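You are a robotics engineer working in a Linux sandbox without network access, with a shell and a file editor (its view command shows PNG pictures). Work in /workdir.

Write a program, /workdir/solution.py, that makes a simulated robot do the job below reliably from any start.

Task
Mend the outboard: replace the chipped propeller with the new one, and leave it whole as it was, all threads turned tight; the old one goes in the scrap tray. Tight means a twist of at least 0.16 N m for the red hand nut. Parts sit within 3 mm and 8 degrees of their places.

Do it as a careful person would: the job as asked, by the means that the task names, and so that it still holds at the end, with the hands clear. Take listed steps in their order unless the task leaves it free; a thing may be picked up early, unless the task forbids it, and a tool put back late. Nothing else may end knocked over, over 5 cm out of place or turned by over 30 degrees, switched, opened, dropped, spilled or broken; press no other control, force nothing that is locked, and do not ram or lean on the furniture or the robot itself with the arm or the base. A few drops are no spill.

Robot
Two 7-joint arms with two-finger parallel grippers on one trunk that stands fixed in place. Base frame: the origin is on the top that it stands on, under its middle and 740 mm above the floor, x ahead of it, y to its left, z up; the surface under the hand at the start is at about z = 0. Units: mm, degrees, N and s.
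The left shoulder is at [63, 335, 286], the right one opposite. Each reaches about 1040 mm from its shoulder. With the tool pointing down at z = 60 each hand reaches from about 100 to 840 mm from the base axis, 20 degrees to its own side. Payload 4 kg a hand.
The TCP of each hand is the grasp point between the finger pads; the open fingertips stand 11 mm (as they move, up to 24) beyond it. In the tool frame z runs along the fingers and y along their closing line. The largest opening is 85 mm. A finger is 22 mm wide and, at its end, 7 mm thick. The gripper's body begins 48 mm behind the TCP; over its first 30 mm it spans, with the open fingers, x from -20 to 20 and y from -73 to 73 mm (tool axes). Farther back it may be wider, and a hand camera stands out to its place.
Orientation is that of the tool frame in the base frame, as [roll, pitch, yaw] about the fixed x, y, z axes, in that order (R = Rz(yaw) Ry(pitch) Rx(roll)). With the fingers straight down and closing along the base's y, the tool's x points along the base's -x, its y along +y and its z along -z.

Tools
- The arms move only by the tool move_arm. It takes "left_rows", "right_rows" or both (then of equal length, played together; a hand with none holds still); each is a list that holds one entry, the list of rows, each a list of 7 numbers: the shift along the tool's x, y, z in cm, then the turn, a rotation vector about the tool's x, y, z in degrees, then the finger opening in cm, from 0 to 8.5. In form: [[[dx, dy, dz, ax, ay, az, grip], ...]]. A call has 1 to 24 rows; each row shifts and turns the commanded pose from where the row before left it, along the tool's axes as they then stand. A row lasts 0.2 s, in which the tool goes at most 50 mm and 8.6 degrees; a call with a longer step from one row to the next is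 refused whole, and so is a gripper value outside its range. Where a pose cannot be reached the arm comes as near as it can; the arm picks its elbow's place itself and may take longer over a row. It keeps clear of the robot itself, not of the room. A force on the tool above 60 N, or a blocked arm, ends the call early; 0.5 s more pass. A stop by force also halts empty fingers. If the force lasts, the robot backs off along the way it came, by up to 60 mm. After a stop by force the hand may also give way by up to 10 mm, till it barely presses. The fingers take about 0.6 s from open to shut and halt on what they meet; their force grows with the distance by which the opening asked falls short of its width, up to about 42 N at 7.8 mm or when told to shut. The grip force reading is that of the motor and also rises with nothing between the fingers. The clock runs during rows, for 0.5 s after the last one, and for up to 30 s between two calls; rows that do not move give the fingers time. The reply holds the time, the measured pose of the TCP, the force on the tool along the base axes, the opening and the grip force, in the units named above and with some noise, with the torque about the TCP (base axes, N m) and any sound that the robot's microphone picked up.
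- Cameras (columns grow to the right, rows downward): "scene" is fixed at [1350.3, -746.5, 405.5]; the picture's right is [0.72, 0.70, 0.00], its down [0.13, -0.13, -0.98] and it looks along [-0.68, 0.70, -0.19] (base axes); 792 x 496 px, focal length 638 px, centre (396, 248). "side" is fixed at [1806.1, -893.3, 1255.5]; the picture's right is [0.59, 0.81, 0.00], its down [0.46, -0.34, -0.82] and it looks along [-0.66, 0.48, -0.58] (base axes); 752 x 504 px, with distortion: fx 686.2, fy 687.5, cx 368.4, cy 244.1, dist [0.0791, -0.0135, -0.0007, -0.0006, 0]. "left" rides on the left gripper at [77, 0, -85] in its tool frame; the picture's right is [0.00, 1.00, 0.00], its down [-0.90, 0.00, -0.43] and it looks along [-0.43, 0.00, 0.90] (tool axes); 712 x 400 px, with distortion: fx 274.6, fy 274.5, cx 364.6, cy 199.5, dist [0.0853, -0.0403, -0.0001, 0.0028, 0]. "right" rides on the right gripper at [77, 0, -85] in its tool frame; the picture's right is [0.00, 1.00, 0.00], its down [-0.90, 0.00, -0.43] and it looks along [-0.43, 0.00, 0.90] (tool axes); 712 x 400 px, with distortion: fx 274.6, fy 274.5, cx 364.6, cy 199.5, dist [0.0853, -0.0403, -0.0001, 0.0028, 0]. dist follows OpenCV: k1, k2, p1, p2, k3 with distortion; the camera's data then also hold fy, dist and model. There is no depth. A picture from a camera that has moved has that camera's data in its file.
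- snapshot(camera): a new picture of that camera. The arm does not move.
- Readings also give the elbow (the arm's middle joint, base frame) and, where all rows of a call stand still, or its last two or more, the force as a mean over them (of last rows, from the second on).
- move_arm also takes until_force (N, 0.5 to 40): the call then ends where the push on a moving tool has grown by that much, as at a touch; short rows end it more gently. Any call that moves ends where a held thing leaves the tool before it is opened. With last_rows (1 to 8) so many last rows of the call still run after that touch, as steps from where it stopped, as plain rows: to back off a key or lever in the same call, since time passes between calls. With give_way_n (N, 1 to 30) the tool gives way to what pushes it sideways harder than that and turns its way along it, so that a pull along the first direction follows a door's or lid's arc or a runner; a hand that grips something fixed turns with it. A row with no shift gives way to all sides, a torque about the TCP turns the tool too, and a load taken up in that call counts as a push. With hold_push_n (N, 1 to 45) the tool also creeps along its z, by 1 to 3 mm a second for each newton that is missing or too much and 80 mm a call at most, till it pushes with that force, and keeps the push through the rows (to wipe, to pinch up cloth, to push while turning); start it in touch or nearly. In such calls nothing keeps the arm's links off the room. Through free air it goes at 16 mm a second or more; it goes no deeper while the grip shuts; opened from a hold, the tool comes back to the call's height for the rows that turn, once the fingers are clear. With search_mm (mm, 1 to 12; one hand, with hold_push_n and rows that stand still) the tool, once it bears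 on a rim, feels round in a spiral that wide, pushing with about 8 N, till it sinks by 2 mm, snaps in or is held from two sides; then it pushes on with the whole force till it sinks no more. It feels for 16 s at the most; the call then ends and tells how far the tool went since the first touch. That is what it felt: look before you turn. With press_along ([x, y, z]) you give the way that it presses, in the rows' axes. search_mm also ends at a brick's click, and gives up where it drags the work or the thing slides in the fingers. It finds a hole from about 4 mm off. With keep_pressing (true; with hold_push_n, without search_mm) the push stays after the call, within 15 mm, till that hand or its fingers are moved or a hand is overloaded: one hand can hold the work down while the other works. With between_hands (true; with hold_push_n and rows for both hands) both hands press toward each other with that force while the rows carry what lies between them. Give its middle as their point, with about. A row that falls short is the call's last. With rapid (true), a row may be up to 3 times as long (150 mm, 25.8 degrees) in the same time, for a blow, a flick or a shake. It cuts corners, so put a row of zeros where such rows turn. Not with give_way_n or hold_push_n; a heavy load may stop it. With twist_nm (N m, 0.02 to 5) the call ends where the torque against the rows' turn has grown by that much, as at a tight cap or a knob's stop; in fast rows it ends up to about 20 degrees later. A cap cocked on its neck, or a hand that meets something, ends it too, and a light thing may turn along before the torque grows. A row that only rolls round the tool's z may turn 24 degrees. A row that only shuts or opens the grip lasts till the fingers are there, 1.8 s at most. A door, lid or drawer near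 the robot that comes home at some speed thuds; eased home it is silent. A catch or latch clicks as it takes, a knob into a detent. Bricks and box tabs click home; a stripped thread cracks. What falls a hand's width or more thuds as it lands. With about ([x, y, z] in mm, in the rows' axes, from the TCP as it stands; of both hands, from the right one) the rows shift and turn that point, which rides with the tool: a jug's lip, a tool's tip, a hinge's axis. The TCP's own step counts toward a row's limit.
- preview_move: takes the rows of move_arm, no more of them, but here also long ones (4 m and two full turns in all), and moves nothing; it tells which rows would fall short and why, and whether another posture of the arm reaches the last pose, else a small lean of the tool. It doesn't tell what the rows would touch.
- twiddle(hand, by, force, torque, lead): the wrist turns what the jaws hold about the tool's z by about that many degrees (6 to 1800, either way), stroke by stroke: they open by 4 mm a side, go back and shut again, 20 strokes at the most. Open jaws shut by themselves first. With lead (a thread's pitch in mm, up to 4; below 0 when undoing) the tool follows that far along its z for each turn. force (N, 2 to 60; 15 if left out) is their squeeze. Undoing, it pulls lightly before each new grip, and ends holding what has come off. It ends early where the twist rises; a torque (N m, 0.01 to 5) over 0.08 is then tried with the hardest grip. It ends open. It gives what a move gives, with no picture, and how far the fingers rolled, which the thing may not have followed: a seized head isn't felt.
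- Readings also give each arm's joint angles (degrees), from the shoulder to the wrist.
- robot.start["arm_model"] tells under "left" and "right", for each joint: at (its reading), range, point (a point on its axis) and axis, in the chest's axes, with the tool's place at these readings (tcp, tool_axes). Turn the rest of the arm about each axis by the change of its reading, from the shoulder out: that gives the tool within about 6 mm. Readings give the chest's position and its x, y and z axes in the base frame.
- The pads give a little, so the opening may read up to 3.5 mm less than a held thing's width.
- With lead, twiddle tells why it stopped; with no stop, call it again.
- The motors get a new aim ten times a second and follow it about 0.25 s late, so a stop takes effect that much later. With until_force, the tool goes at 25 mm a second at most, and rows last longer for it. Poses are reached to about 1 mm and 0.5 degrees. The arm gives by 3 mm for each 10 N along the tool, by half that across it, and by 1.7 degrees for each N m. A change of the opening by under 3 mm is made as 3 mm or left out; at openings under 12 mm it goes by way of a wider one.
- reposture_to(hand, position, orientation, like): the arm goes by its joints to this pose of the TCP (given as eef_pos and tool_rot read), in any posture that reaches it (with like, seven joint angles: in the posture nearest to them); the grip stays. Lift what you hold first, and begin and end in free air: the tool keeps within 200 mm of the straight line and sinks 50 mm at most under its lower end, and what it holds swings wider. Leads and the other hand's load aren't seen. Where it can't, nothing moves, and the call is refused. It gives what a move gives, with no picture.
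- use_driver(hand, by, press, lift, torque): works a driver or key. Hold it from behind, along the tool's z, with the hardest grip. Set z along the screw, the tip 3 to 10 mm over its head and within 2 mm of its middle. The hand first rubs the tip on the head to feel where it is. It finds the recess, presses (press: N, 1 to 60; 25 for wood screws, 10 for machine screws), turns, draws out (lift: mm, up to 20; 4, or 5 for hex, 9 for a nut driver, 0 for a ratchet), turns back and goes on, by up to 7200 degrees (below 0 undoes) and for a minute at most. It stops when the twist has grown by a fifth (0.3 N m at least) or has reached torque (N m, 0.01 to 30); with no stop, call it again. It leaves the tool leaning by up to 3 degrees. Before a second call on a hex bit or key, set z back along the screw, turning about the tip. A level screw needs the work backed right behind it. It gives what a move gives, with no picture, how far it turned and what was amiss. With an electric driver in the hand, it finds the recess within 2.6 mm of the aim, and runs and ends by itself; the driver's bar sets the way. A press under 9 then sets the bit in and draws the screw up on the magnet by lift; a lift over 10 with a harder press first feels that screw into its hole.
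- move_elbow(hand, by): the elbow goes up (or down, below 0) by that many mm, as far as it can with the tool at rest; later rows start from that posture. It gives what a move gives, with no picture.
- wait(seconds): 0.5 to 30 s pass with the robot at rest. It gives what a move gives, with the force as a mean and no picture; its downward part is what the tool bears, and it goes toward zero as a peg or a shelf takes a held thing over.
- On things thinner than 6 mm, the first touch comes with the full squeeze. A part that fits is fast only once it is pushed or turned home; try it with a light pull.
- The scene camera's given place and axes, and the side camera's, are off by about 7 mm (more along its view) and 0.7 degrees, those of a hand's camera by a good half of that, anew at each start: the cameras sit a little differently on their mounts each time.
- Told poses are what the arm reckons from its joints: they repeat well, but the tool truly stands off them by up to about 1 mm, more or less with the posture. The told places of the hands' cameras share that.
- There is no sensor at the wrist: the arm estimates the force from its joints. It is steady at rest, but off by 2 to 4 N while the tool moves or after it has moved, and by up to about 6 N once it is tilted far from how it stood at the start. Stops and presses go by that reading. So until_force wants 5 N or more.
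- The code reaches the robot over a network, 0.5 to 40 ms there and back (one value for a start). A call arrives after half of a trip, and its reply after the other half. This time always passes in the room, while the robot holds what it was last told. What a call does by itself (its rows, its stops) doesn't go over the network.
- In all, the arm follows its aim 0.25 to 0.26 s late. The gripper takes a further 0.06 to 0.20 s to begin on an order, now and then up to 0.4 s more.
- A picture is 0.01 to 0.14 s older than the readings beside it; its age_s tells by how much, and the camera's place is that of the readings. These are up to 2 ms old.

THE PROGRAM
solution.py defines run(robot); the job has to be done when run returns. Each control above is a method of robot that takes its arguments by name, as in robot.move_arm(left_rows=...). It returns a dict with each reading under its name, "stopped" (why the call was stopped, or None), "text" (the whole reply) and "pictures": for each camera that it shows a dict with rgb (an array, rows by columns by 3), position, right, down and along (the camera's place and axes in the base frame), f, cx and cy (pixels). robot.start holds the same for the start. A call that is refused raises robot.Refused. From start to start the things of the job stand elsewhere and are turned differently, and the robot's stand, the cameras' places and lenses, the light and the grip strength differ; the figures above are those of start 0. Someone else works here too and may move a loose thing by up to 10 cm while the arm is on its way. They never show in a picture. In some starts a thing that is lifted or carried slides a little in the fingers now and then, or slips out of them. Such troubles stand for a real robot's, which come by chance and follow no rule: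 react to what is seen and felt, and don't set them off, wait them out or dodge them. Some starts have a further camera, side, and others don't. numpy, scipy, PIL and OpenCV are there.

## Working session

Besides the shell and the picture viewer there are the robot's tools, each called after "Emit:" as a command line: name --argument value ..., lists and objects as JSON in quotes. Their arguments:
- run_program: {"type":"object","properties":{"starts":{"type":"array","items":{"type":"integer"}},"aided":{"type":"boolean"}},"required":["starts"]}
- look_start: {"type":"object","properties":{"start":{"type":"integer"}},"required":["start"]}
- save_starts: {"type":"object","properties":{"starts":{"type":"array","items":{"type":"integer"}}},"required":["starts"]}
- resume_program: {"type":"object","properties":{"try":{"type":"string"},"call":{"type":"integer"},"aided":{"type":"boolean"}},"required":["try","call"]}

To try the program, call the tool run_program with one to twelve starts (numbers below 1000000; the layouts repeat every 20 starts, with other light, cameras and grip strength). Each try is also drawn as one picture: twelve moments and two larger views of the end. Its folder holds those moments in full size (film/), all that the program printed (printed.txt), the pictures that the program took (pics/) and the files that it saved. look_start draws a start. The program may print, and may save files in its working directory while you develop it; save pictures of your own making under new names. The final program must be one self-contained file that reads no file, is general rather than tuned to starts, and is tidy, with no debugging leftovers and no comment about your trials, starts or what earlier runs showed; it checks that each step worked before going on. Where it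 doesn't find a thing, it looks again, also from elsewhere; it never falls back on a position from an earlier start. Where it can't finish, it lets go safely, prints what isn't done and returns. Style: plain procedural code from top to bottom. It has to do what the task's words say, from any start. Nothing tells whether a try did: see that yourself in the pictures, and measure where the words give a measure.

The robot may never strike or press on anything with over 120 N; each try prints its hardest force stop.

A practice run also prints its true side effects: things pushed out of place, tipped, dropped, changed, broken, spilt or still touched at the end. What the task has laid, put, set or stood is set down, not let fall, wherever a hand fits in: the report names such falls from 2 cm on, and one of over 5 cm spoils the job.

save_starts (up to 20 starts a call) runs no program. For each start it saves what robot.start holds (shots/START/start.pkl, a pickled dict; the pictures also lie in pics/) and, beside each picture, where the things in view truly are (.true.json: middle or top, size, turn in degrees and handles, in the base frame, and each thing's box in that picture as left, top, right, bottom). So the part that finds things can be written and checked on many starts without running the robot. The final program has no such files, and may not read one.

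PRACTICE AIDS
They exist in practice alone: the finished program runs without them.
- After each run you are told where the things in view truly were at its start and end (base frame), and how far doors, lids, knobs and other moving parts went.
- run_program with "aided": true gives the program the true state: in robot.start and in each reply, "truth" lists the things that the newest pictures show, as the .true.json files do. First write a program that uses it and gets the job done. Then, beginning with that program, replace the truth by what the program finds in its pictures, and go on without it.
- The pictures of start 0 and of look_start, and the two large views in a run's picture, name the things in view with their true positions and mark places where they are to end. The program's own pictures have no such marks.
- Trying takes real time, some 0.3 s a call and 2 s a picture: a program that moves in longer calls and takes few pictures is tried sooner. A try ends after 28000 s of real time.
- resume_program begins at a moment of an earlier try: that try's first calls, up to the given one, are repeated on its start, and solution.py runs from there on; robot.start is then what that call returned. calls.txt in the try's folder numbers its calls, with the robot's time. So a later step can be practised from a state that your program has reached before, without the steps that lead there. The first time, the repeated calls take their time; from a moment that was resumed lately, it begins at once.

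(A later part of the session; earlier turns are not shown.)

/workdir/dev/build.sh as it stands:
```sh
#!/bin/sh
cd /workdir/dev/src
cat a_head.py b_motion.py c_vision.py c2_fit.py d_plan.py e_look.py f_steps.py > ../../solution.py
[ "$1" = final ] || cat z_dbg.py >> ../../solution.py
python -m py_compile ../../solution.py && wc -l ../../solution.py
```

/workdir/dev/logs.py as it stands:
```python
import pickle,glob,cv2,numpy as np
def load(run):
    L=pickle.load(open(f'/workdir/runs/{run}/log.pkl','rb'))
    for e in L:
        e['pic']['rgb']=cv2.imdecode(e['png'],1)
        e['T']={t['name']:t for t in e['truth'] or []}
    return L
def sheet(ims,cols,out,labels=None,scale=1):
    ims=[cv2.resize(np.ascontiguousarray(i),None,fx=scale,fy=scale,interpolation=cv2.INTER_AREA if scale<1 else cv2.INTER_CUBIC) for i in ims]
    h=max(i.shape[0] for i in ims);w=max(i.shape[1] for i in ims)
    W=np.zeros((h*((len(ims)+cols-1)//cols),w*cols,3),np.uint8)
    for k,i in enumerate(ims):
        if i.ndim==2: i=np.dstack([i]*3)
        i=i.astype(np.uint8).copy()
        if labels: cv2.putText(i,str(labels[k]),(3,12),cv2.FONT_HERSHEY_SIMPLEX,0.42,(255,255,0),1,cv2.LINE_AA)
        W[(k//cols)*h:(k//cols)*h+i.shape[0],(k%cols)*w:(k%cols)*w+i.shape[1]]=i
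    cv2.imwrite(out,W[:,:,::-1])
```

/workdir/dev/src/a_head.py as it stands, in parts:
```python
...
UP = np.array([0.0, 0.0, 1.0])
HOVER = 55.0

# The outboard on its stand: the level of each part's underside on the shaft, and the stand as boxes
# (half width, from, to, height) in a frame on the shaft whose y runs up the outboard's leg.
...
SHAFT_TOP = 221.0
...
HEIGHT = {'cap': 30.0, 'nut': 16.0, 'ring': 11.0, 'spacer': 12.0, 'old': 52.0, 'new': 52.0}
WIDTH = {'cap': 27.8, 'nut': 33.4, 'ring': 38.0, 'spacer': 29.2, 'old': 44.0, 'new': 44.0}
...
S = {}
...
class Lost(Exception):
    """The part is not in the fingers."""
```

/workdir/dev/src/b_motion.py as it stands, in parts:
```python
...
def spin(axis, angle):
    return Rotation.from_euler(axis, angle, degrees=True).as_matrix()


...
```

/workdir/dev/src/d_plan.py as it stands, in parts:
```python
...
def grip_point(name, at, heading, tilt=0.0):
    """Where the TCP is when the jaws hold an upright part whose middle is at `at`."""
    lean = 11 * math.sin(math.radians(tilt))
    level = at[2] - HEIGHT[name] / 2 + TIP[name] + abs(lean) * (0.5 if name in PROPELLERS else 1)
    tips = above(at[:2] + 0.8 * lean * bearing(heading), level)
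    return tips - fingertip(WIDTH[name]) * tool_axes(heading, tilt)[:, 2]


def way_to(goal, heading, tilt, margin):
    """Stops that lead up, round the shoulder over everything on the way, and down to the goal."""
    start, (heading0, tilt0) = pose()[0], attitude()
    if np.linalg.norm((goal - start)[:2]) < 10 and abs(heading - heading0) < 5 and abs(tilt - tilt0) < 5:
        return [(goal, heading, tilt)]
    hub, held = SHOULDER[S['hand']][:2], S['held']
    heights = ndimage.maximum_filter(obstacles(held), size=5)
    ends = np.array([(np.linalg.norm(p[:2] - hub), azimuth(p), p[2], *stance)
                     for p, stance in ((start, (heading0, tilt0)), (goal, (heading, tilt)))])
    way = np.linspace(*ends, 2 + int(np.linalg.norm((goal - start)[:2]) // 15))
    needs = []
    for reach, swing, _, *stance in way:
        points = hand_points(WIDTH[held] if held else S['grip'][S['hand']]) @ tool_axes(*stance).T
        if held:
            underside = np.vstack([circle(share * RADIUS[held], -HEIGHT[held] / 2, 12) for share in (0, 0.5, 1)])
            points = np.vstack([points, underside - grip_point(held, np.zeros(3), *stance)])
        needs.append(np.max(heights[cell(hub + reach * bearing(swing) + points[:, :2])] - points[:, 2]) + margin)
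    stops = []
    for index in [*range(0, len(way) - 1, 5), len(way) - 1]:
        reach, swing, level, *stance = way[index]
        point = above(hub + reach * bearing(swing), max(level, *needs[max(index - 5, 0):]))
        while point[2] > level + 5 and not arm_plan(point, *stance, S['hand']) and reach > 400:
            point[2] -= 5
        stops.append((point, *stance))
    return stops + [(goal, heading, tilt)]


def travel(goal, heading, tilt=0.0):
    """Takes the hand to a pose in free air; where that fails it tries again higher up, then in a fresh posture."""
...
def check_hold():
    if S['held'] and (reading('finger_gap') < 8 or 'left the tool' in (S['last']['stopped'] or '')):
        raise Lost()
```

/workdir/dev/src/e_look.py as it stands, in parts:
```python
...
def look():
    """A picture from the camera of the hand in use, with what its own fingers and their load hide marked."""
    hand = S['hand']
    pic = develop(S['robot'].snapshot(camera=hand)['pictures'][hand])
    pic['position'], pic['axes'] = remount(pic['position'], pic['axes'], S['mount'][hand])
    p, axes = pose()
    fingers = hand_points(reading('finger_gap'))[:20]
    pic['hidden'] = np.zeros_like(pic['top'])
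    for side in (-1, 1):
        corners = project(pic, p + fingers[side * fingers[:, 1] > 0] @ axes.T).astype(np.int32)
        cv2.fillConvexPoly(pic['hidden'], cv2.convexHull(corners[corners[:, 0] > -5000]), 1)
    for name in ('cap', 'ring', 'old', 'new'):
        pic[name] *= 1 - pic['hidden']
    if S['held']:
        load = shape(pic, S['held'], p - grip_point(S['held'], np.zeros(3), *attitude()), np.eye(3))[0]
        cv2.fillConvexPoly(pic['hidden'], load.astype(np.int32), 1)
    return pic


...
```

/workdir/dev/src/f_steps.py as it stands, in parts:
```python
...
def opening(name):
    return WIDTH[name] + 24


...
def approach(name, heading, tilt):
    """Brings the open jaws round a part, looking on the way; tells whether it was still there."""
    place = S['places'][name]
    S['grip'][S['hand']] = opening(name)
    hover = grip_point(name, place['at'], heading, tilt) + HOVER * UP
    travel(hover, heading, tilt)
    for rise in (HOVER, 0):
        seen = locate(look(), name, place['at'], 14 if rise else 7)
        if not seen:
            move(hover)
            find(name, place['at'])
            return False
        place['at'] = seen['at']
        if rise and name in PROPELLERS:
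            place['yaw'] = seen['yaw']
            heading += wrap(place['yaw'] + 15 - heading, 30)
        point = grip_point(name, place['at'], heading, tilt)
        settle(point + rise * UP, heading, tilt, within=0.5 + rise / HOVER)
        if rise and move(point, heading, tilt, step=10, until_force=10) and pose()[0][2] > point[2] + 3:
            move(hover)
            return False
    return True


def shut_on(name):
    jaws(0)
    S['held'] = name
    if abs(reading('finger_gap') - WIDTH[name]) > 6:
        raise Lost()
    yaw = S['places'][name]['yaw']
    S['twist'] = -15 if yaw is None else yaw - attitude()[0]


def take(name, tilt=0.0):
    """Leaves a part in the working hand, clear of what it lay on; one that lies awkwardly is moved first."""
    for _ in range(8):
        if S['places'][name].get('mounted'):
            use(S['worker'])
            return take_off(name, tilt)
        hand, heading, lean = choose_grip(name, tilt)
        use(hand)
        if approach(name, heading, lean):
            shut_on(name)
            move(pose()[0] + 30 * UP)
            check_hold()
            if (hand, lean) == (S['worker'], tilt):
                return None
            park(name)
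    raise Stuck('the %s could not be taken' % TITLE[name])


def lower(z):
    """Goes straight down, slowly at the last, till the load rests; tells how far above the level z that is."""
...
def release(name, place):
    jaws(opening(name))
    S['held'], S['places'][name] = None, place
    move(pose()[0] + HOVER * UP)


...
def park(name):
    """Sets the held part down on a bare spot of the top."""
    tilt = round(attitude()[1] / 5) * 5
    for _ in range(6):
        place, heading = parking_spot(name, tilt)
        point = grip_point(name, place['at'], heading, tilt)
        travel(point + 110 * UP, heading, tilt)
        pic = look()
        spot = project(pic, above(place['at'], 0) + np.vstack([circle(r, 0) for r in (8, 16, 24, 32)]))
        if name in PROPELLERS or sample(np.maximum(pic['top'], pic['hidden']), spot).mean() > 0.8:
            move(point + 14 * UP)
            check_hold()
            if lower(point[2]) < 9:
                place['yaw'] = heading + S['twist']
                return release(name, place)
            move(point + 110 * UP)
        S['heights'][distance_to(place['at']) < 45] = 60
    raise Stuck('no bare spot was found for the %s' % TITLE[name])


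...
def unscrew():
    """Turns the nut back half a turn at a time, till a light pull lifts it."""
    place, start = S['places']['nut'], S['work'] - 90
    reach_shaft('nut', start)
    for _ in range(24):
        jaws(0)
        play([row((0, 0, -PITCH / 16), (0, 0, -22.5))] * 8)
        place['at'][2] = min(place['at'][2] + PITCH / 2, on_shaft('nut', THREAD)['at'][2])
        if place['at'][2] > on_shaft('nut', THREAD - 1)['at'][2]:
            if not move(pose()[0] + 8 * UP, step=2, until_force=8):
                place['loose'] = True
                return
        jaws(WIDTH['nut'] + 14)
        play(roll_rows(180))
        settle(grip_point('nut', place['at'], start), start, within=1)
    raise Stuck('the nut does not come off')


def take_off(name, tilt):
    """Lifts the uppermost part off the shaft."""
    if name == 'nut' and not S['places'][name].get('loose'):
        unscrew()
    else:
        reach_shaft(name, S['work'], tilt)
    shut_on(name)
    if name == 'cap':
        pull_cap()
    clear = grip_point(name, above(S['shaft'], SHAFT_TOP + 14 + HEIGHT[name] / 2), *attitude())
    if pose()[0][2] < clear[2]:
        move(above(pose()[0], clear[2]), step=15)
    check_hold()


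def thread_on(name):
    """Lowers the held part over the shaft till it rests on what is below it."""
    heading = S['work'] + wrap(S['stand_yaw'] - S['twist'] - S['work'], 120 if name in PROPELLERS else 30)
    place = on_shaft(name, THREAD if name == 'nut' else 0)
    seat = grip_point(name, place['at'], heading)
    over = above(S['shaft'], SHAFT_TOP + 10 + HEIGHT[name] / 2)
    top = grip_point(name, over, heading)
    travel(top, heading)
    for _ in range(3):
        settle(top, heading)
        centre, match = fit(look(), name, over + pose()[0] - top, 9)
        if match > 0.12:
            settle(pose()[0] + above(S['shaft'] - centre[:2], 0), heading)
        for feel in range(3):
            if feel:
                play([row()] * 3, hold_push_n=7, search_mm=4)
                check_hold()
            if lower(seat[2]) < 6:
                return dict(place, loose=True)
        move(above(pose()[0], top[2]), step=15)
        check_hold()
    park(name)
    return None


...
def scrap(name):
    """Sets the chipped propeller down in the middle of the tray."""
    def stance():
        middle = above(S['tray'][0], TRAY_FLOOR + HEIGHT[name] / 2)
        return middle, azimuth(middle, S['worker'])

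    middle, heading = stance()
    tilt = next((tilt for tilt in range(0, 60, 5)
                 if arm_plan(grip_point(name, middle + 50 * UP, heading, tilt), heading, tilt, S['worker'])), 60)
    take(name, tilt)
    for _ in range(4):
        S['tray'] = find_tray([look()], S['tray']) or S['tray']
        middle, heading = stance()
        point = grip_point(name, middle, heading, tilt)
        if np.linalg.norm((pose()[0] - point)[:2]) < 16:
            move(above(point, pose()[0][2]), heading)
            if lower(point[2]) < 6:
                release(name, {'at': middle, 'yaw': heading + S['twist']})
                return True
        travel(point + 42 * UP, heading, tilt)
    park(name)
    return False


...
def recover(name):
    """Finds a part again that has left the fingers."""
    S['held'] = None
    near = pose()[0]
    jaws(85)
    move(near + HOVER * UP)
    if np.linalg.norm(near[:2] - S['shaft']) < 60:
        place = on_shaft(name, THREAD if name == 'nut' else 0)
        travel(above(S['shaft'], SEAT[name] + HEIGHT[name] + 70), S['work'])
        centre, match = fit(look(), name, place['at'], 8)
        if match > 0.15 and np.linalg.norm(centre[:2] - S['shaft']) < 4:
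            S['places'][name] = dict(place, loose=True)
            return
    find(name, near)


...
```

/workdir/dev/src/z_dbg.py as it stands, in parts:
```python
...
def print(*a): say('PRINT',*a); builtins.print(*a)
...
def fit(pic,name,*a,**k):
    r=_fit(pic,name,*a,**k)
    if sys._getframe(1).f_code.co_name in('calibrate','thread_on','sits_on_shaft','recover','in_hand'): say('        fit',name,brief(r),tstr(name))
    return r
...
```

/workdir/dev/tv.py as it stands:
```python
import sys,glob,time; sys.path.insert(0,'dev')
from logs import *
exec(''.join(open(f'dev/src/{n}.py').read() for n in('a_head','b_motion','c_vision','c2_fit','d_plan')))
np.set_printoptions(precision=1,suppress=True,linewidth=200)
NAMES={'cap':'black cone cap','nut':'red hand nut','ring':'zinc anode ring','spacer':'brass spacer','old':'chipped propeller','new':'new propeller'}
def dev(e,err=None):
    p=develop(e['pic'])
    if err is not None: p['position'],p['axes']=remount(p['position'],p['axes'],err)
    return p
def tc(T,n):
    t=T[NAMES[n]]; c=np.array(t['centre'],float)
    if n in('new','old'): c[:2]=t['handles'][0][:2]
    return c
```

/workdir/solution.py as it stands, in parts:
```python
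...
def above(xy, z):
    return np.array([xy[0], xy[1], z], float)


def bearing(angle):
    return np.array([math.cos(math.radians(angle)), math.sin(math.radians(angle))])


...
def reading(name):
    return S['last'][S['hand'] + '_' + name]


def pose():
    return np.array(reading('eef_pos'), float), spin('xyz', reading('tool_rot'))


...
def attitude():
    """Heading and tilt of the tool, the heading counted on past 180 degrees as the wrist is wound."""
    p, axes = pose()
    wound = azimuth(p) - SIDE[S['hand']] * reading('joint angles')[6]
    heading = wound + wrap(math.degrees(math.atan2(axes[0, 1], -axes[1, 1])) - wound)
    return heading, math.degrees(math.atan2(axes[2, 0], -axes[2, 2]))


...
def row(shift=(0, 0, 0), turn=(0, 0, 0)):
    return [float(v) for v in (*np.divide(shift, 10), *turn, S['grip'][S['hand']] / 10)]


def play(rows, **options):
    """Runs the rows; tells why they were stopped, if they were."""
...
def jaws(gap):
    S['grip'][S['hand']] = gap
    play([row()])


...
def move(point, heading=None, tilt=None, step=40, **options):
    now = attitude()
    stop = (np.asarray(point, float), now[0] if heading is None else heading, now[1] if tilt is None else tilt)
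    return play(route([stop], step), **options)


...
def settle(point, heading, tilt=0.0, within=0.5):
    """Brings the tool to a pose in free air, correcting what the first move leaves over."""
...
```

```bash
cd /workdir; grep -B4 -A14 "> recover" runs/022_start0/log.txt | cut -c1-250; grep -B3 -A6 "> recover" runs/022_start23/log.txt | cut -c1-250; grep "search_mm" runs/022_start*/log.txt | sed 's/move_arm.*went since the first touch//' | cut -c1-220
```

```text
  75.8      call39 move_arm {} STOP:stopped in row 9 (right hand): the held thing left the tool; the commanded pose is now the ['heard: thud'] r [391.6,30.8,186.5] [71,40] F[1.8,0.6,-1.0] Tz0.21 gap0.0 j[-4,28,-49,125,-36,2,72] T[370.0,1.0,19.0] y97.
  75.8   < travel([328.8, 20.4, 137.0] 83.13 40) = EXC Lost  | r [391.6,30.8,186.5] [71,40] F[1.8,0.6,-1.0] Tz0.21 gap0.0 j[-4,28,-49,125,-36,2,72] T[370.0,1.0,19.0] y97.0 t10
  75.8  < park(cap) = EXC Lost  | r [391.6,30.8,186.5] [71,40] F[1.8,0.6,-1.0] Tz0.21 gap0.0 j[-4,28,-49,125,-36,2,72] T[370.0,1.0,19.0] y97.0 t10
  75.8 < set_aside(cap) = EXC Lost  | r [391.6,30.8,186.5] [71,40] F[1.8,0.6,-1.0] Tz0.21 gap0.0 j[-4,28,-49,125,-36,2,72] T[370.0,1.0,19.0] y97.0 t10
  75.8 > recover(cap)
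  78.7  > find(cap [391.6, 30.8, 186.5])
  80.0      call42 move_elbow {'hand': 'right', 'by': 200} STOP: ['right hand out of reach, approached as far as the arm can: row 1'] r [391.6,31.2,242.3] [71,40] F[2.7,0.8,-0.9] Tz0.3 gap85.2 j[6,15,-32,120,-48,19,79] 
  82.8    < travel([391.6, 30.8, 180.0] 47.41) = None | r [391.3,30.7,179.7] [48,0] F[0.4,1.0,0.9] Tz-0.02 gap85.2 j[56,31,14,89,-8,61,7] 
  82.8    < locate(pic cap [391.6, 30.8, 186.5] 130) = {at=[357.4, -5.7, 15.0] yaw=None match=0.64} |  T[358.0,-4.0,15.0] y118.0 t0
  82.8   < look_for(cap [391.6, 30.8, 186.5] 180) = True | r [391.3,30.7,179.7] [48,0] F[0.4,1.0,0.9] Tz-0.02 gap85.2 j[56,31,14,89,-8,61,7] T[358.0,-4.0,15.0] y118.0 t0
  82.8  < find(cap [391.6, 30.8, 186.5]) = None | r [391.3,30.7,179.7] [48,0] F[0.4,1.0,0.9] Tz-0.02 gap85.2 j[56,31,14,89,-8,61,7] T[358.0,-4.0,15.0] y118.0 t0
  82.8 < recover(cap) = None | r [391.3,30.7,179.7] [48,0] F[0.4,1.0,0.9] Tz-0.02 gap85.2 j[56,31,14,89,-8,61,7] T[358.0,-4.0,15.0] y118.0 t0
  82.8 > set_aside(cap)
  82.8  < choose_grip(cap 0.00) = (right 47.48 0.00) |  T[358.0,-4.0,15.0] y118.0 t0
  85.0   < travel([357.4, -5.7, 80.5] 47.48 0.00) = None | r [356.9,-5.1,80.0] [48,0] F[2.4,1.0,0.1] Tz-0.08 gap52.4 j[56,35,12,106,-11,40,10] 
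  85.0   < locate(pic cap [357.4, -5.7, 15.0] 14) = {at=[358.1, -4.8, 15.0] yaw=None match=0.55} |  T[358.0,-4.0,15.0] y118.0 t0
  87.9   < locate(pic cap [358.1, -4.8, 15.0] 7) = {at=[357.4, -4.7, 15.0] yaw=None match=0.44} |  T[358.0,-4.0,15.0] y118.0 t0
  88.7  < approach(cap 47.48 0.00) = True | r [357.2,-4.4,25.8] [47,0] F[0.5,1.0,0.3] Tz-0.11 gap52.4 j[54,41,10,108,-12,32,11] T[358.0,-4.0,15.0] y118.0 t0
  89.8  < shut_on(cap) = None | r [357.1,-4.3,25.9] [47,0] F[0.5,0.9,0.5] Tz-0.11 gap27.3 j[54,41,10,108,-12,32,11] T[358.0,-4.0,15.0] y118.0 t0
 252.8   < travel([350.0, 130.0, 135.5] 57.77 0) = EXC Lost  | r [401.8,112.6,177.0] [55,0] F[-1.7,1.3,0.2] Tz0.0 gap0.0 j[50,40,-4,72,3,68,0] T[402.0,112.0,6.0] y12.0 t0
 252.8  < park(spacer) = EXC Lost  | r [401.8,112.6,177.0] [55,0] F[-1.7,1.3,0.2] Tz0.0 gap0.0 j[50,40,-4,72,3,68,0] T[402.0,112.0,6.0] y12.0 t0
 252.8 < set_aside(spacer) = EXC Lost  | r [401.8,112.6,177.0] [55,0] F[-1.7,1.3,0.2] Tz0.0 gap0.0 j[50,40,-4,72,3,68,0] T[402.0,112.0,6.0] y12.0 t0
 252.8 > recover(spacer)
 255.2  > find(spacer [401.8, 112.6, 177.0])
 256.3    < travel([401.8, 112.6, 180.0] 52.32) = None | r [402.3,112.3,179.6] [52,0] F[-0.5,-0.5,0.3] Tz0.02 gap85.3 j[50,40,-4,72,2,68,-1] 
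 256.3    < locate(pic spacer [401.8, 112.6, 177.0] 130) = {at=[401.5, 111.6, 6.0] yaw=None match=0.69} |  T[402.0,112.0,6.0] y12.0 t0
 256.3   < look_for(spacer [401.8, 112.6, 177.0] 180) = True | r [402.3,112.3,179.6] [52,0] F[-0.5,-0.5,0.3] Tz0.02 gap85.3 j[50,40,-4,72,2,68,-1] T[402.0,112.0,6.0] y12.0 t0
 256.3  < find(spacer [401.8, 112.6, 177.0]) = None | r [402.3,112.3,179.6] [52,0] F[-0.5,-0.5,0.3] Tz0.02 gap85.3 j[50,40,-4,72,2,68,-1] T[402.0,112.0,6.0] y12.0 t0
 256.3 < recover(spacer) = None | r [402.3,112.3,179.6] [52,0] F[-0.5,-0.5,0.3] Tz0.02 gap85.3 j[50,40,-4,72,2,68,-1] T[402.0,112.0,6.0] y12.0 t0
--
 405.3   < travel([347.3, 125.7, 137.8] 57.77 20) = EXC Lost  | r [347.6,125.7,137.3] [58,20] F[-0.1,0.6,-0.1] Tz-0.08 gap0.0 j[51,30,-9,105,12,26,-10] T[355.0,117.0,6.0] y39.0 t0
 405.3  < park(spacer) = EXC Lost  | r [347.6,125.7,137.3] [58,20] F[-0.1,0.6,-0.1] Tz-0.08 gap0.0 j[51,30,-9,105,12,26,-10] T[355.0,117.0,6.0] y39.0 t0
 405.3 < mount(spacer) = EXC Lost  | r [347.6,125.7,137.3] [58,20] F[-0.1,0.6,-0.1] Tz-0.08 gap0.0 j[51,30,-9,105,12,26,-10] T[355.0,117.0,6.0] y39.0 t0
 405.3 > recover(spacer)
 407.8  > find(spacer [347.6, 125.7, 137.3])
 409.5    < travel([347.6, 125.7, 180.0] 57.74) = None | r [348.5,126.3,179.2] [58,0] F[-0.8,1.3,-0.3] Tz-0.04 gap85.3 j[51,38,-12,77,8,65,-6] 
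 409.5    < locate(pic spacer [347.6, 125.7, 137.3] 130) = {at=[354.9, 115.8, 6.0] yaw=None match=0.69} |  T[355.0,117.0,6.0] y39.0 t0
 409.5   < look_for(spacer [347.6, 125.7, 137.3] 180) = True | r [348.5,126.3,179.2] [58,0] F[-0.8,1.3,-0.3] Tz-0.04 gap85.3 j[51,38,-12,77,8,65,-6] T[355.0,117.0,6.0] y39.0 t0
 409.5  < find(spacer [347.6, 125.7, 137.3]) = None | r [348.5,126.3,179.2] [58,0] F[-0.8,1.3,-0.3] Tz-0.04 gap85.3 j[51,38,-12,77,8,65,-6] T[355.0,117.0,6.0] y39.0 t0
 409.5 < recover(spacer) = None | r [348.5,126.3,179.2] [58,0] F[-0.8,1.3,-0.3] Tz-0.04 gap85.3 j[51,38,-12,77,8,65,-6] T[355.0,117.0,6.0] y39.0 t0
runs/022_start0/log.txt: 324.2      call173 : [3.6, 0.0, -80.5]'] r [548.8,28.5,207.3] [14,0] F[1.2,1.5,-3.1] Tz-0.04 gap43.7 j[34,45,-5,58,2,77,-23] T[550.0,29.0,166.0] y-1.0 t2
runs/022_start20/log.txt: 541.6      call309 : [-1.7, -1.4, -10.2]'] r [548.7,29.2,236.4] [45,0] F[0.1,-1.8,0.5] Tz0.13 gap26.8 j[29,46,-17,52,12,84,2] T[550.0,30.0,226.0] y29.0 t0
runs/022_start21/log.txt: 550.8      call316 : [-0.1, 0.6, -9.5]'] l [329.8,151.0,236.0] [-45,0] F[-0.8,0.2,0.7] Tz0.2 gap28.1 j[50,7,19,114,-3,60,15] T[330.0,150.0,226.0] y-90.0 t0
runs/022_start23/log.txt: 336.6      call188 : [2.0, 3.4, -80.2]'] r [549.0,29.9,208.5] [45,1] F[0.0,0.8,-2.7] Tz0.09 gap43.5 j[36,45,0,57,1,77,8] T[549.0,30.0,167.0] y0.0 t2
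runs/022_start23/log.txt: 346.3      call191 : [-0.6, -1.1, -0.1]'] r [548.9,29.0,185.3] [45,2] F[0.4,0.4,-1.8] Tz0.04 gap43.2 j[36,45,-1,62,0,71,9] T[549.0,29.0,144.0] y0.0 t0
runs/022_start23/log.txt: 367.0      call202 : [2.5, 2.8, -80.2]'] r [548.9,29.6,208.3] [45,1] F[0.5,1.0,-3.7] Tz-0.02 gap43.5 j[36,45,-1,57,1,77,8] T[549.0,30.0,167.0] y0.0 t1
runs/022_start23/log.txt: 378.3      call206 : [0.3, 0.8, -0.1]'] r [549.8,30.4,185.1] [45,1] F[-1.6,0.5,-2.5] Tz-0.04 gap43.5 j[36,46,-2,59,1,74,8] T[550.0,31.0,144.0] y0.0 t0
runs/022_start25/log.txt: 367.2      call199 : [4.1, 0.0, -39.0]'] r [550.2,-69.6,212.1] [16,1] F[-0.2,0.0,-0.8] Tz0.27 gap37.6 j[27,37,-2,71,1,71,-13] T[549.0,-70.0,188.0] y1.0 t0
runs/022_start26/log.txt: 374.7      call206 : [4.1, 0.4, -38.8]'] r [598.0,-71.0,212.2] [16,0] F[-0.9,0.4,1.5] Tz-0.22 gap37.7 j[23,44,-5,59,4,77,-12] T[599.0,-70.0,188.0] y1.0 t1
runs/022_start26/log.txt: 540.4      call301 : [-2.3, -0.2, -10.2]'] r [598.9,-69.7,236.3] [17,0] F[-0.3,-1.3,1.3] Tz-0.04 gap27.8 j[18,44,-18,56,13,82,-17] T[600.0,-69.0,226.0] y56.0 t0
runs/022_start28/log.txt: 547.9      call319 : [-2.3, -0.1, -10.2]'] r [598.5,-19.4,235.5] [15,0] F[0.0,-0.6,0.1] Tz0.32 gap26.9 j[24,48,-15,47,12,86,-21] T[600.0,-20.0,226.0] y-2.0 t0
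runs/022_start29/log.txt: 544.9      call313 : [-0.6, 0.7, -9.9]'] l [329.4,150.1,236.1] [-45,0] F[0.8,0.6,-1.5] Tz0.05 gap27.9 j[34,7,1,113,0,60,12] T[330.0,150.0,226.0] y-90.0 t0
```

```bash
cd /workdir; cat > dev/t13.py <<'E'
from tv import *
import pickle
ims=[];lab=[]
for r in sorted(glob.glob('runs/022_*')):
    L=load(r[5:]); o=[]
    for e in L:
        n=e['held']
        if n and NAMES[n] in e['T']:
            R=spin('xyz',e['rot']); hd=math.degrees(math.atan2(R[0,1],-R[1,1])); tl=math.degrees(math.atan2(R[2,0],-R[2,2]))
            c=tc(e['T'],n); nom=np.array(e['pos'])-grip_point(n,np.zeros(3),hd,tl); d=(c-nom)@spin('z',hd)
            if np.linalg.norm(d)>2.6 or e['T'][NAMES[n]]['tilt']>2:
                p=dev(e,e['mount']); c2,m=fit(p,n,nom,12); c3,m3=fit(p,n,nom,12,deep=10)
                o.append(f"\n   {e['t']} {e['tag']} d{d} tilt{e['T'][NAMES[n]]['tilt']} gap{e['gap']} flat{(c2-nom)@spin('z',hd)} {m:.2f} deep{(c3-nom)@spin('z',hd)} {m3:.2f}")
                ims.append(e['pic']['rgb'][170:330,290:440]); lab.append(r[9:]+' '+n)
    print(r[5:],*o)
sheet(ims,10,'dev/m.png',lab,1.3)
E
python dev/t13.py
```

```text
022_start0 
   308.8 thread_on new d[ 1.4  0.1 -5.3] tilt0 gap43.7 flat[ 4.7 -0.1  0. ] 0.28 deep[ 2.2 -0.3 -3.4] 0.33
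022_start20
022_start21 
   280.8 scrap old d[ 0.6 -0.3 -3.5] tilt1 gap43.6 flat[ 2.9 -1.2  0. ] 0.36 deep[-3.8 -1.  -8.4] 0.48
022_start23 
   322.7 thread_on new d[-0.2 -0.4 -6.8] tilt0 gap43.5 flat[ 4.5 -0.3  0. ] 0.25 deep[-2.2 -0.6 -8.3] 0.39 
   352.8 thread_on new d[-0.4  0.1 -5.7] tilt1 gap43.2 flat[ 4.2 -0.3  0. ] 0.26 deep[ 0.2 -0.3 -5. ] 0.41 
   425.8 thread_on spacer d[ 0.2 -0.1 -4.6] tilt0 gap28.7 flat[2.7 0.3 0. ] 0.37 deep[-1.  -0.4 -4.8] 0.43
022_start25 
   270.9 scrap old d[-1.2  0.3 -2.8] tilt1 gap43.6 flat[-0.2  0.3  0. ] 0.31 deep[-1.2  0.6 -3. ] 0.35 
   354.6 thread_on ring d[-1.3 -0.5 -5.5] tilt0 gap37.6 flat[ 4.  -0.4  0. ] 0.15 deep[-1.1  0.7 -6.5] 0.19
022_start26 
   363.3 thread_on ring d[ 0.8  0.5 -6.1] tilt1 gap37.7 flat[ 5.8 -0.2  0. ] 0.17 deep[ 2.3  0.1 -4. ] 0.24
022_start27
022_start28
022_start29
022_start33
```

View /workdir/dev/m.png

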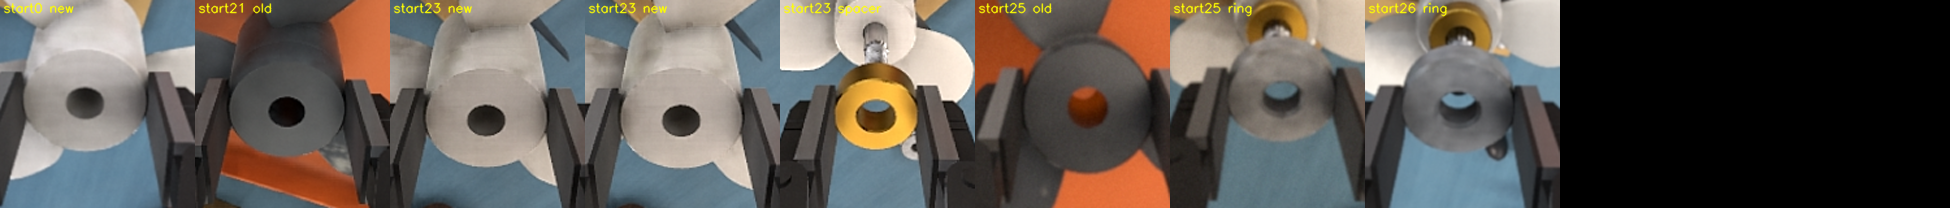

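```bash
cd /workdir; python - <<'E'
s=open('dev/src/d_plan.py').read()
s=s.replace('''def way_to(''','''def hang(heading):
    """From the TCP to the middle of the held part, with the hand at this heading."""
    return spin('z', heading) @ S['hang']


def way_to(''')
s=s.replace("underside - grip_point(held, np.zeros(3), *stance)","underside + hang(stance[0]) - SLIDE * UP")
open('dev/src/d_plan.py','w').write(s)
s=open('dev/src/a_head.py').read()
s=s.replace("HOVER = 55.0\n","HOVER = 55.0\nSLIDE = 8.0  # how far a part may slide down in the fingers unnoticed\n")
open('dev/src/a_head.py','w').write(s)
s=open('dev/src/e_look.py').read()
s=s.replace("p - grip_point(S['held'], np.zeros(3), *attitude())","p + hang(attitude()[0])")
open('dev/src/e_look.py','w').write(s)
s=open('dev/src/f_steps.py').read()
i=s.index('def shut_on('); j=s.index('def take(')
s=s[:i]+'''def shut_on(name):
    """Grips a part, and notes how it hangs in the hand."""
    place, heading = S['places'][name], attitude()[0]
    S['hang'] = spin('z', -heading) @ (place['at'] - pose()[0]) * (1, 0, 1)
    S['twist'] = -15 if place['yaw'] is None else place['yaw'] - heading
    jaws(0)
    S['held'] = name
    if abs(reading('finger_gap') - WIDTH[name]) > 6:
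        raise Lost()


def note_sag():
    """Reads from a picture how far the held part has slid down in the upright fingers."""
    pic, heading = look(), attitude()[0]
    expected = pose()[0] + hang(heading)
    centre, match = fit(pic, S['held'], expected - 2 * UP, 9, deep=7)
    if match > 0.14:
        sight, ahead = centre - pic['position'], above(bearing(heading), 0)
        level = pic['position'][2] + sight[2] * ((expected - pic['position']) @ ahead) / (sight @ ahead)
        S['hang'][2] += np.clip(level - expected[2], -14, 8) * (abs(level - expected[2]) > 1.5)


'''+s[j:]
s=s.replace("""        point = grip_point(name, place['at'], heading, tilt)
        travel(point + 110 * UP, heading, tilt)""","""        point = place['at'] - hang(heading)
        travel(point + 110 * UP, heading, tilt)""")
s=s.replace("""            move(point + 14 * UP)
            check_hold()
            if lower(point[2]) < 9:""","""            move(point + 20 * UP)
            check_hold()
            if lower(point[2]) < SLIDE + 4:""")
s=s.replace("""    clear = grip_point(name, above(S['shaft'], SHAFT_TOP + 14 + HEIGHT[name] / 2), *attitude())
    if pose()[0][2] < clear[2]:
        move(above(pose()[0], clear[2]), step=15)
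""","""    clear = over_shaft(name, attitude()[0])[2]
    if pose()[0][2] < clear:
        move(above(pose()[0], clear), step=15)
""")
s=s.replace('''def take_off(''','''def over_shaft(name, heading):
    """Where the TCP is when the held part hangs clear above the shaft's end."""
    return above(S['shaft'], SHAFT_TOP + SLIDE + 8 + HEIGHT[name] / 2) - hang(heading)


def take_off(''')
i=s.index("    seat = grip_point(name, place['at'], heading)"); j=s.index("    park(name)\n    return None")
s=s[:i]+'''    travel(over_shaft(name, heading), heading)
    for _ in range(3):
        note_sag()
        settle(over_shaft(name, heading), heading)
        for feel in range(3):
            if feel:
                play([row()] * 3, hold_push_n=7, search_mm=4)
                check_hold()
            if lower(place['at'][2] - S['hang'][2]) < 6:
                return dict(place, loose=True)
        move(above(pose()[0], over_shaft(name, heading)[2]), step=15)
        check_hold()
'''+s[j:]
s=s.replace("""        point = grip_point(name, middle, heading, tilt)
        if np.linalg.norm((pose()[0] - point)[:2]) < 16:""","""        point = middle - hang(heading)
        if np.linalg.norm((pose()[0] - point)[:2]) < 25:""").replace("lower(point[2]) < 6:\n                release","lower(point[2]) < SLIDE + 2:\n                release")
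s=s.replace("""    jaws(85)
    move(near + HOVER * UP)""","""    jaws(opening(name))
    move(near + HOVER * UP)""")
s=s.replace("""                place['loose'] = True
                return""","""                place['loose'] = True
                place['at'][2] += 8
                return""")
open('dev/src/f_steps.py','w').write(s)
s=open('dev/src/z_dbg.py').read()
s=s.replace("'in_hand'","'note_sag'")
open('dev/src/z_dbg.py','w').write(s)
E
dev/build.sh; grep -n "def scrap" -A28 solution.py
```

```text
1203 ../../solution.py
1031:def scrap(name):
1032-    """Sets the chipped propeller down in the middle of the tray."""
1033-    def stance():
1034-        middle = above(S['tray'][0], TRAY_FLOOR + HEIGHT[name] / 2)
1035-        return middle, azimuth(middle, S['worker'])
1036-
1037-    middle, heading = stance()
1038-    tilt = next((tilt for tilt in range(0, 60, 5)
1039-                 if arm_plan(grip_point(name, middle + 50 * UP, heading, tilt), heading, tilt, S['worker'])), 60)
1040-    take(name, tilt)
1041-    for _ in range(4):
1042-        S['tray'] = find_tray([look()], S['tray']) or S['tray']
1043-        middle, heading = stance()
1044-        point = middle - hang(heading)
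1045-        if np.linalg.norm((pose()[0] - point)[:2]) < 25:
1046-            move(above(point, pose()[0][2]), heading)
1047-            if lower(point[2]) < SLIDE + 2:
1048-                release(name, {'at': middle, 'yaw': heading + S['twist']})
1049-                return True
1050-        travel(point + 42 * UP, heading, tilt)
1051-    park(name)
1052-    return False
1053-
1054-
1055-def mount(name):
1056-    take(name)
1057-    place = thread_on(name)
1058-    if place is None:
1059-        return False
```

```bash
cd /workdir; ls; ls dev dev/src; cat dev/build.sh; wc -l dev/src/*.py solution.py
```

```text
__pycache__
dev
pics
runs
shots
solution.py
start0
dev:
a.png
b.png
build.sh
cam.py
chk.py
lib0.py
logs.py
m.png
mont.py
mounts.pkl
reach.py
scenes0.png
scenes1.png
src
summ.py
t1.py
t10.py
t11.py
t12.py
t13.py
t2.py
t3.py
t4.py
t5.py
t6.py
t7.py
t8.py
t9.py
tv.py
v1.py
v2.py

dev/src:
a_head.py
b_motion.py
c2_fit.py
c_vision.py
d_plan.py
dbg0.py
e_look.py
f_steps.py
x1.py
x2.py
x3.py
x4.py
z_dbg.py
#!/bin/sh
cd /workdir/dev/src
cat a_head.py b_motion.py c_vision.py c2_fit.py d_plan.py e_look.py f_steps.py > ../../solution.py
[ "$1" = final ] || cat z_dbg.py >> ../../solution.py
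python -m py_compile ../../solution.py && wc -l ../../solution.py
    57 dev/src/a_head.py
   138 dev/src/b_motion.py
   140 dev/src/c2_fit.py
   159 dev/src/c_vision.py
   115 dev/src/d_plan.py
    28 dev/src/dbg0.py
   131 dev/src/e_look.py
   400 dev/src/f_steps.py
    19 dev/src/x1.py
   200 dev/src/x2.py
    19 dev/src/x3.py
    13 dev/src/x4.py
    63 dev/src/z_dbg.py
  1203 solution.py
  2685 total
```

```bash
cd /workdir; cat dev/src/a_head.py dev/src/b_motion.py
```

```text
import math

import cv2
import numpy as np
from scipy import ndimage, optimize
from scipy.spatial.transform import Rotation

# The robot (mm).
SHOULDER = {'left': np.array([60.0, 330.0, 286.0]), 'right': np.array([60.0, -330.0, 286.0])}
SIDE = {'left': 1, 'right': -1}
UPPER_ARM, FOREARM, HAND = 420.8, 314.4, 309.5
UP = np.array([0.0, 0.0, 1.0])
HOVER = 55.0
SLIDE = 8.0  # how far a part may slide down in the fingers unnoticed

# The outboard on its stand: the level of each part's underside on the shaft, and the stand as boxes
# (half width, from, to, height) in a frame on the shaft whose y runs up the outboard's leg.
SEAT = {'old': 118.0, 'new': 118.0, 'spacer': 170.0, 'ring': 182.0, 'nut': 193.0, 'cap': 210.0}
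SHAFT_TOP = 221.0
BOARD_TOP = 12.0
STAND = [(85, -75, 190, BOARD_TOP), (58, -24, 24, 64), (46, 128, 166, 64), (16, -102, 176, 110),
         (32, -32, 32, 118), (66, 106, 124, 198), (44, 162, 178, 130)]
TRAY_HALF, TRAY_FLOOR, TRAY_RIM = 120.0, 4.0, 30.0

# The parts: name, radius, height, width between the shut jaws, and the fingertips' height over the underside.
TITLE = {'cap': 'cone cap', 'nut': 'hand nut', 'ring': 'anode ring', 'spacer': 'spacer',
         'old': 'chipped propeller', 'new': 'new propeller'}
RADIUS = {'cap': 14.0, 'nut': 17.0, 'ring': 19.5, 'spacer': 15.0, 'old': 86.0, 'new': 86.0}
HEIGHT = {'cap': 30.0, 'nut': 16.0, 'ring': 11.0, 'spacer': 12.0, 'old': 52.0, 'new': 52.0}
WIDTH = {'cap': 27.8, 'nut': 33.4, 'ring': 38.0, 'spacer': 29.2, 'old': 44.0, 'new': 44.0}
TIP = {'cap': 1.6, 'nut': 1.9, 'ring': 1.6, 'spacer': 1.7, 'old': 39.0, 'new': 39.0}
PITCH, THREAD = 1.5, 9.0

# How the parts look: (radius, height) along the body, and the radii of the circles on the upper face.
PROFILE = {'cap': [(13.3, 0), (13.7, 11), (12.5, 17.5), (10.6, 22.5), (7.7, 26.5), (2, 29.6)],
           'nut': [(16, 0), (16, 16)], 'ring': [(19.2, 0), (19.2, 11)], 'spacer': [(14.8, 0), (14.8, 12)],
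           'old': [(24, 0), (21.5, 52)], 'new': [(24, 0), (21.5, 52)]}
MARKS = {'cap': [], 'nut': [7.6, 4.3], 'ring': [19.2, 6.4], 'spacer': [14.8, 6.4], 'old': [21.5, 6.4],
         'new': [21.5, 6.4]}
PROPELLERS = ('old', 'new')

# The map of the work top.
CELL = 10.0
GRID = np.moveaxis(np.mgrid[-150:1200:CELL, -700:900:CELL], 0, 2)
TALLEST = 285.0
TOP_COLOUR = np.array([78.0, 104.0, 122.0], np.float32)

S = {}


class Stuck(Exception):
    """The job cannot go on."""


class Lost(Exception):
    """The part is not in the fingers."""


# ---------------------------------------------------------------- moving

def wrap(angle, period=360.0):
    return (angle + period / 2) % period - period / 2


def spin(axis, angle):
    return Rotation.from_euler(axis, angle, degrees=True).as_matrix()


def above(xy, z):
    return np.array([xy[0], xy[1], z], float)


def bearing(angle):
    return np.array([math.cos(math.radians(angle)), math.sin(math.radians(angle))])


def tool_axes(heading, tilt=0.0):
    """Fingers down with the camera on the side `heading`; `tilt` leans the fingertips that way."""
    return spin('z', heading) @ np.diag([1.0, -1.0, -1.0]) @ spin('y', tilt)


def reading(name):
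    return S['last'][S['hand'] + '_' + name]


def pose():
    return np.array(reading('eef_pos'), float), spin('xyz', reading('tool_rot'))


def azimuth(point, hand=None):
    d = np.asarray(point)[:2] - SHOULDER[hand or S['hand']][:2]
    return math.degrees(math.atan2(d[1], d[0]))


def attitude():
    """Heading and tilt of the tool, the heading counted on past 180 degrees as the wrist is wound."""
    p, axes = pose()
    wound = azimuth(p) - SIDE[S['hand']] * reading('joint angles')[6]
    heading = wound + wrap(math.degrees(math.atan2(axes[0, 1], -axes[1, 1])) - wound)
    return heading, math.degrees(math.atan2(axes[2, 0], -axes[2, 2]))


def fingertip(gap):
    """How far the fingertips stand beyond the TCP at this opening."""
    return math.sqrt(57.5 ** 2 - (gap / 2 - 5.5) ** 2) - 33


def row(shift=(0, 0, 0), turn=(0, 0, 0)):
    return [float(v) for v in (*np.divide(shift, 10), *turn, S['grip'][S['hand']] / 10)]


def play(rows, **options):
    """Runs the rows; tells why they were stopped, if they were."""
    for first in range(0, len(rows), 24):
        S['last'] = S['robot'].move_arm(**{S['hand'] + '_rows': [rows[first:first + 24]]}, **options)
        S['heard'] += [line for line in S['last']['text'].splitlines() if line.startswith('heard')]
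        if S['last']['stopped']:
            return S['last']['stopped']
    return None


def jaws(gap):
    S['grip'][S['hand']] = gap
    play([row()])


def route(stops, step):
    """Rows that lead in straight lines through the stops, each a (point, heading, tilt)."""
    p, axes = pose()
    heading, tilt = attitude()
    rows = []
    for goal, new_heading, new_tilt in stops:
        start, length = p, np.linalg.norm(goal - p)
        turn = math.hypot(new_heading - heading, new_tilt - tilt)
        count = max(1, math.ceil(length / step), math.ceil(turn / 7.5))
        shares = np.cumsum([0.5] + [1] * (count - 1) + [0.5]) / count if count > 1 else [1.0]
        for s in shares:
            q = start + s * (goal - start)
            turned = tool_axes(heading + s * (new_heading - heading), tilt + s * (new_tilt - tilt))
            rows.append(row(axes.T @ (q - p), Rotation.from_matrix(axes.T @ turned).as_rotvec(degrees=True)))
            p, axes = q, turned
        heading, tilt = new_heading, new_tilt
    return rows


def move(point, heading=None, tilt=None, step=40, **options):
    now = attitude()
    stop = (np.asarray(point, float), now[0] if heading is None else heading, now[1] if tilt is None else tilt)
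    return play(route([stop], step), **options)


def roll_rows(angle, step=22):
    count = max(1, math.ceil(abs(angle) / step))
    return [row(turn=(0, 0, angle / count))] * count


def settle(point, heading, tilt=0.0, within=0.5):
    """Brings the tool to a pose in free air, correcting what the first move leaves over."""
    for _ in range(4):
        p, axes = pose()
        angle = math.degrees(Rotation.from_matrix(axes.T @ tool_axes(heading, tilt)).magnitude())
        if np.linalg.norm((p - point)[:2]) < within and max(abs(p[2] - point[2]), angle) < within + 0.4:
            return
        move(point, heading, tilt, step=25)


def arm_plan(point, heading, tilt, hand):
    """Joint angles of the elbow-up posture for a tool pose, or None where the arm does not reach it with ease."""
    along = tool_axes(heading, tilt)[:, 2]
    wrist = np.asarray(point) - HAND * along
    out, high = np.linalg.norm((wrist - SHOULDER[hand])[:2]), wrist[2] - SHOULDER[hand][2]
    span = math.hypot(out, high)
    if not 260 < span < 718 or min(np.linalg.norm((q - SHOULDER[hand])[:2]) for q in (point, wrist)) < 165:
        return None
    elbow = math.acos((span ** 2 - UPPER_ARM ** 2 - FOREARM ** 2) / (2 * UPPER_ARM * FOREARM))
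    lean = math.atan2(out, high) - math.atan2(FOREARM * math.sin(elbow), UPPER_ARM + FOREARM * math.cos(elbow))
    swing = azimuth(wrist, hand)
    forearm = above(bearing(swing) * math.sin(lean + elbow), math.cos(lean + elbow))
    bend = math.degrees(math.acos(np.clip(forearm @ along, -1, 1)))
    if bend > 114:
        return None
    side = -SIDE[hand]
    return [side * swing, math.degrees(lean), 0.0, math.degrees(elbow), 0.0, bend, side * wrap(heading - swing)]


def swing_to(point, heading, tilt=0.0):
    """Goes by the joints into the elbow-up posture; only for poses high above everything."""
    angles = Rotation.from_matrix(tool_axes(heading, tilt)).as_euler('xyz', degrees=True)
    S['last'] = S['robot'].reposture_to(hand=S['hand'], position=[float(v) for v in point],
                                        orientation=angles.tolist(), like=arm_plan(point, heading, tilt, S['hand']))


def raise_elbow():
    if abs(reading('joint angles')[2]) > 35:
        S['last'] = S['robot'].move_elbow(hand=S['hand'], by=200)
```

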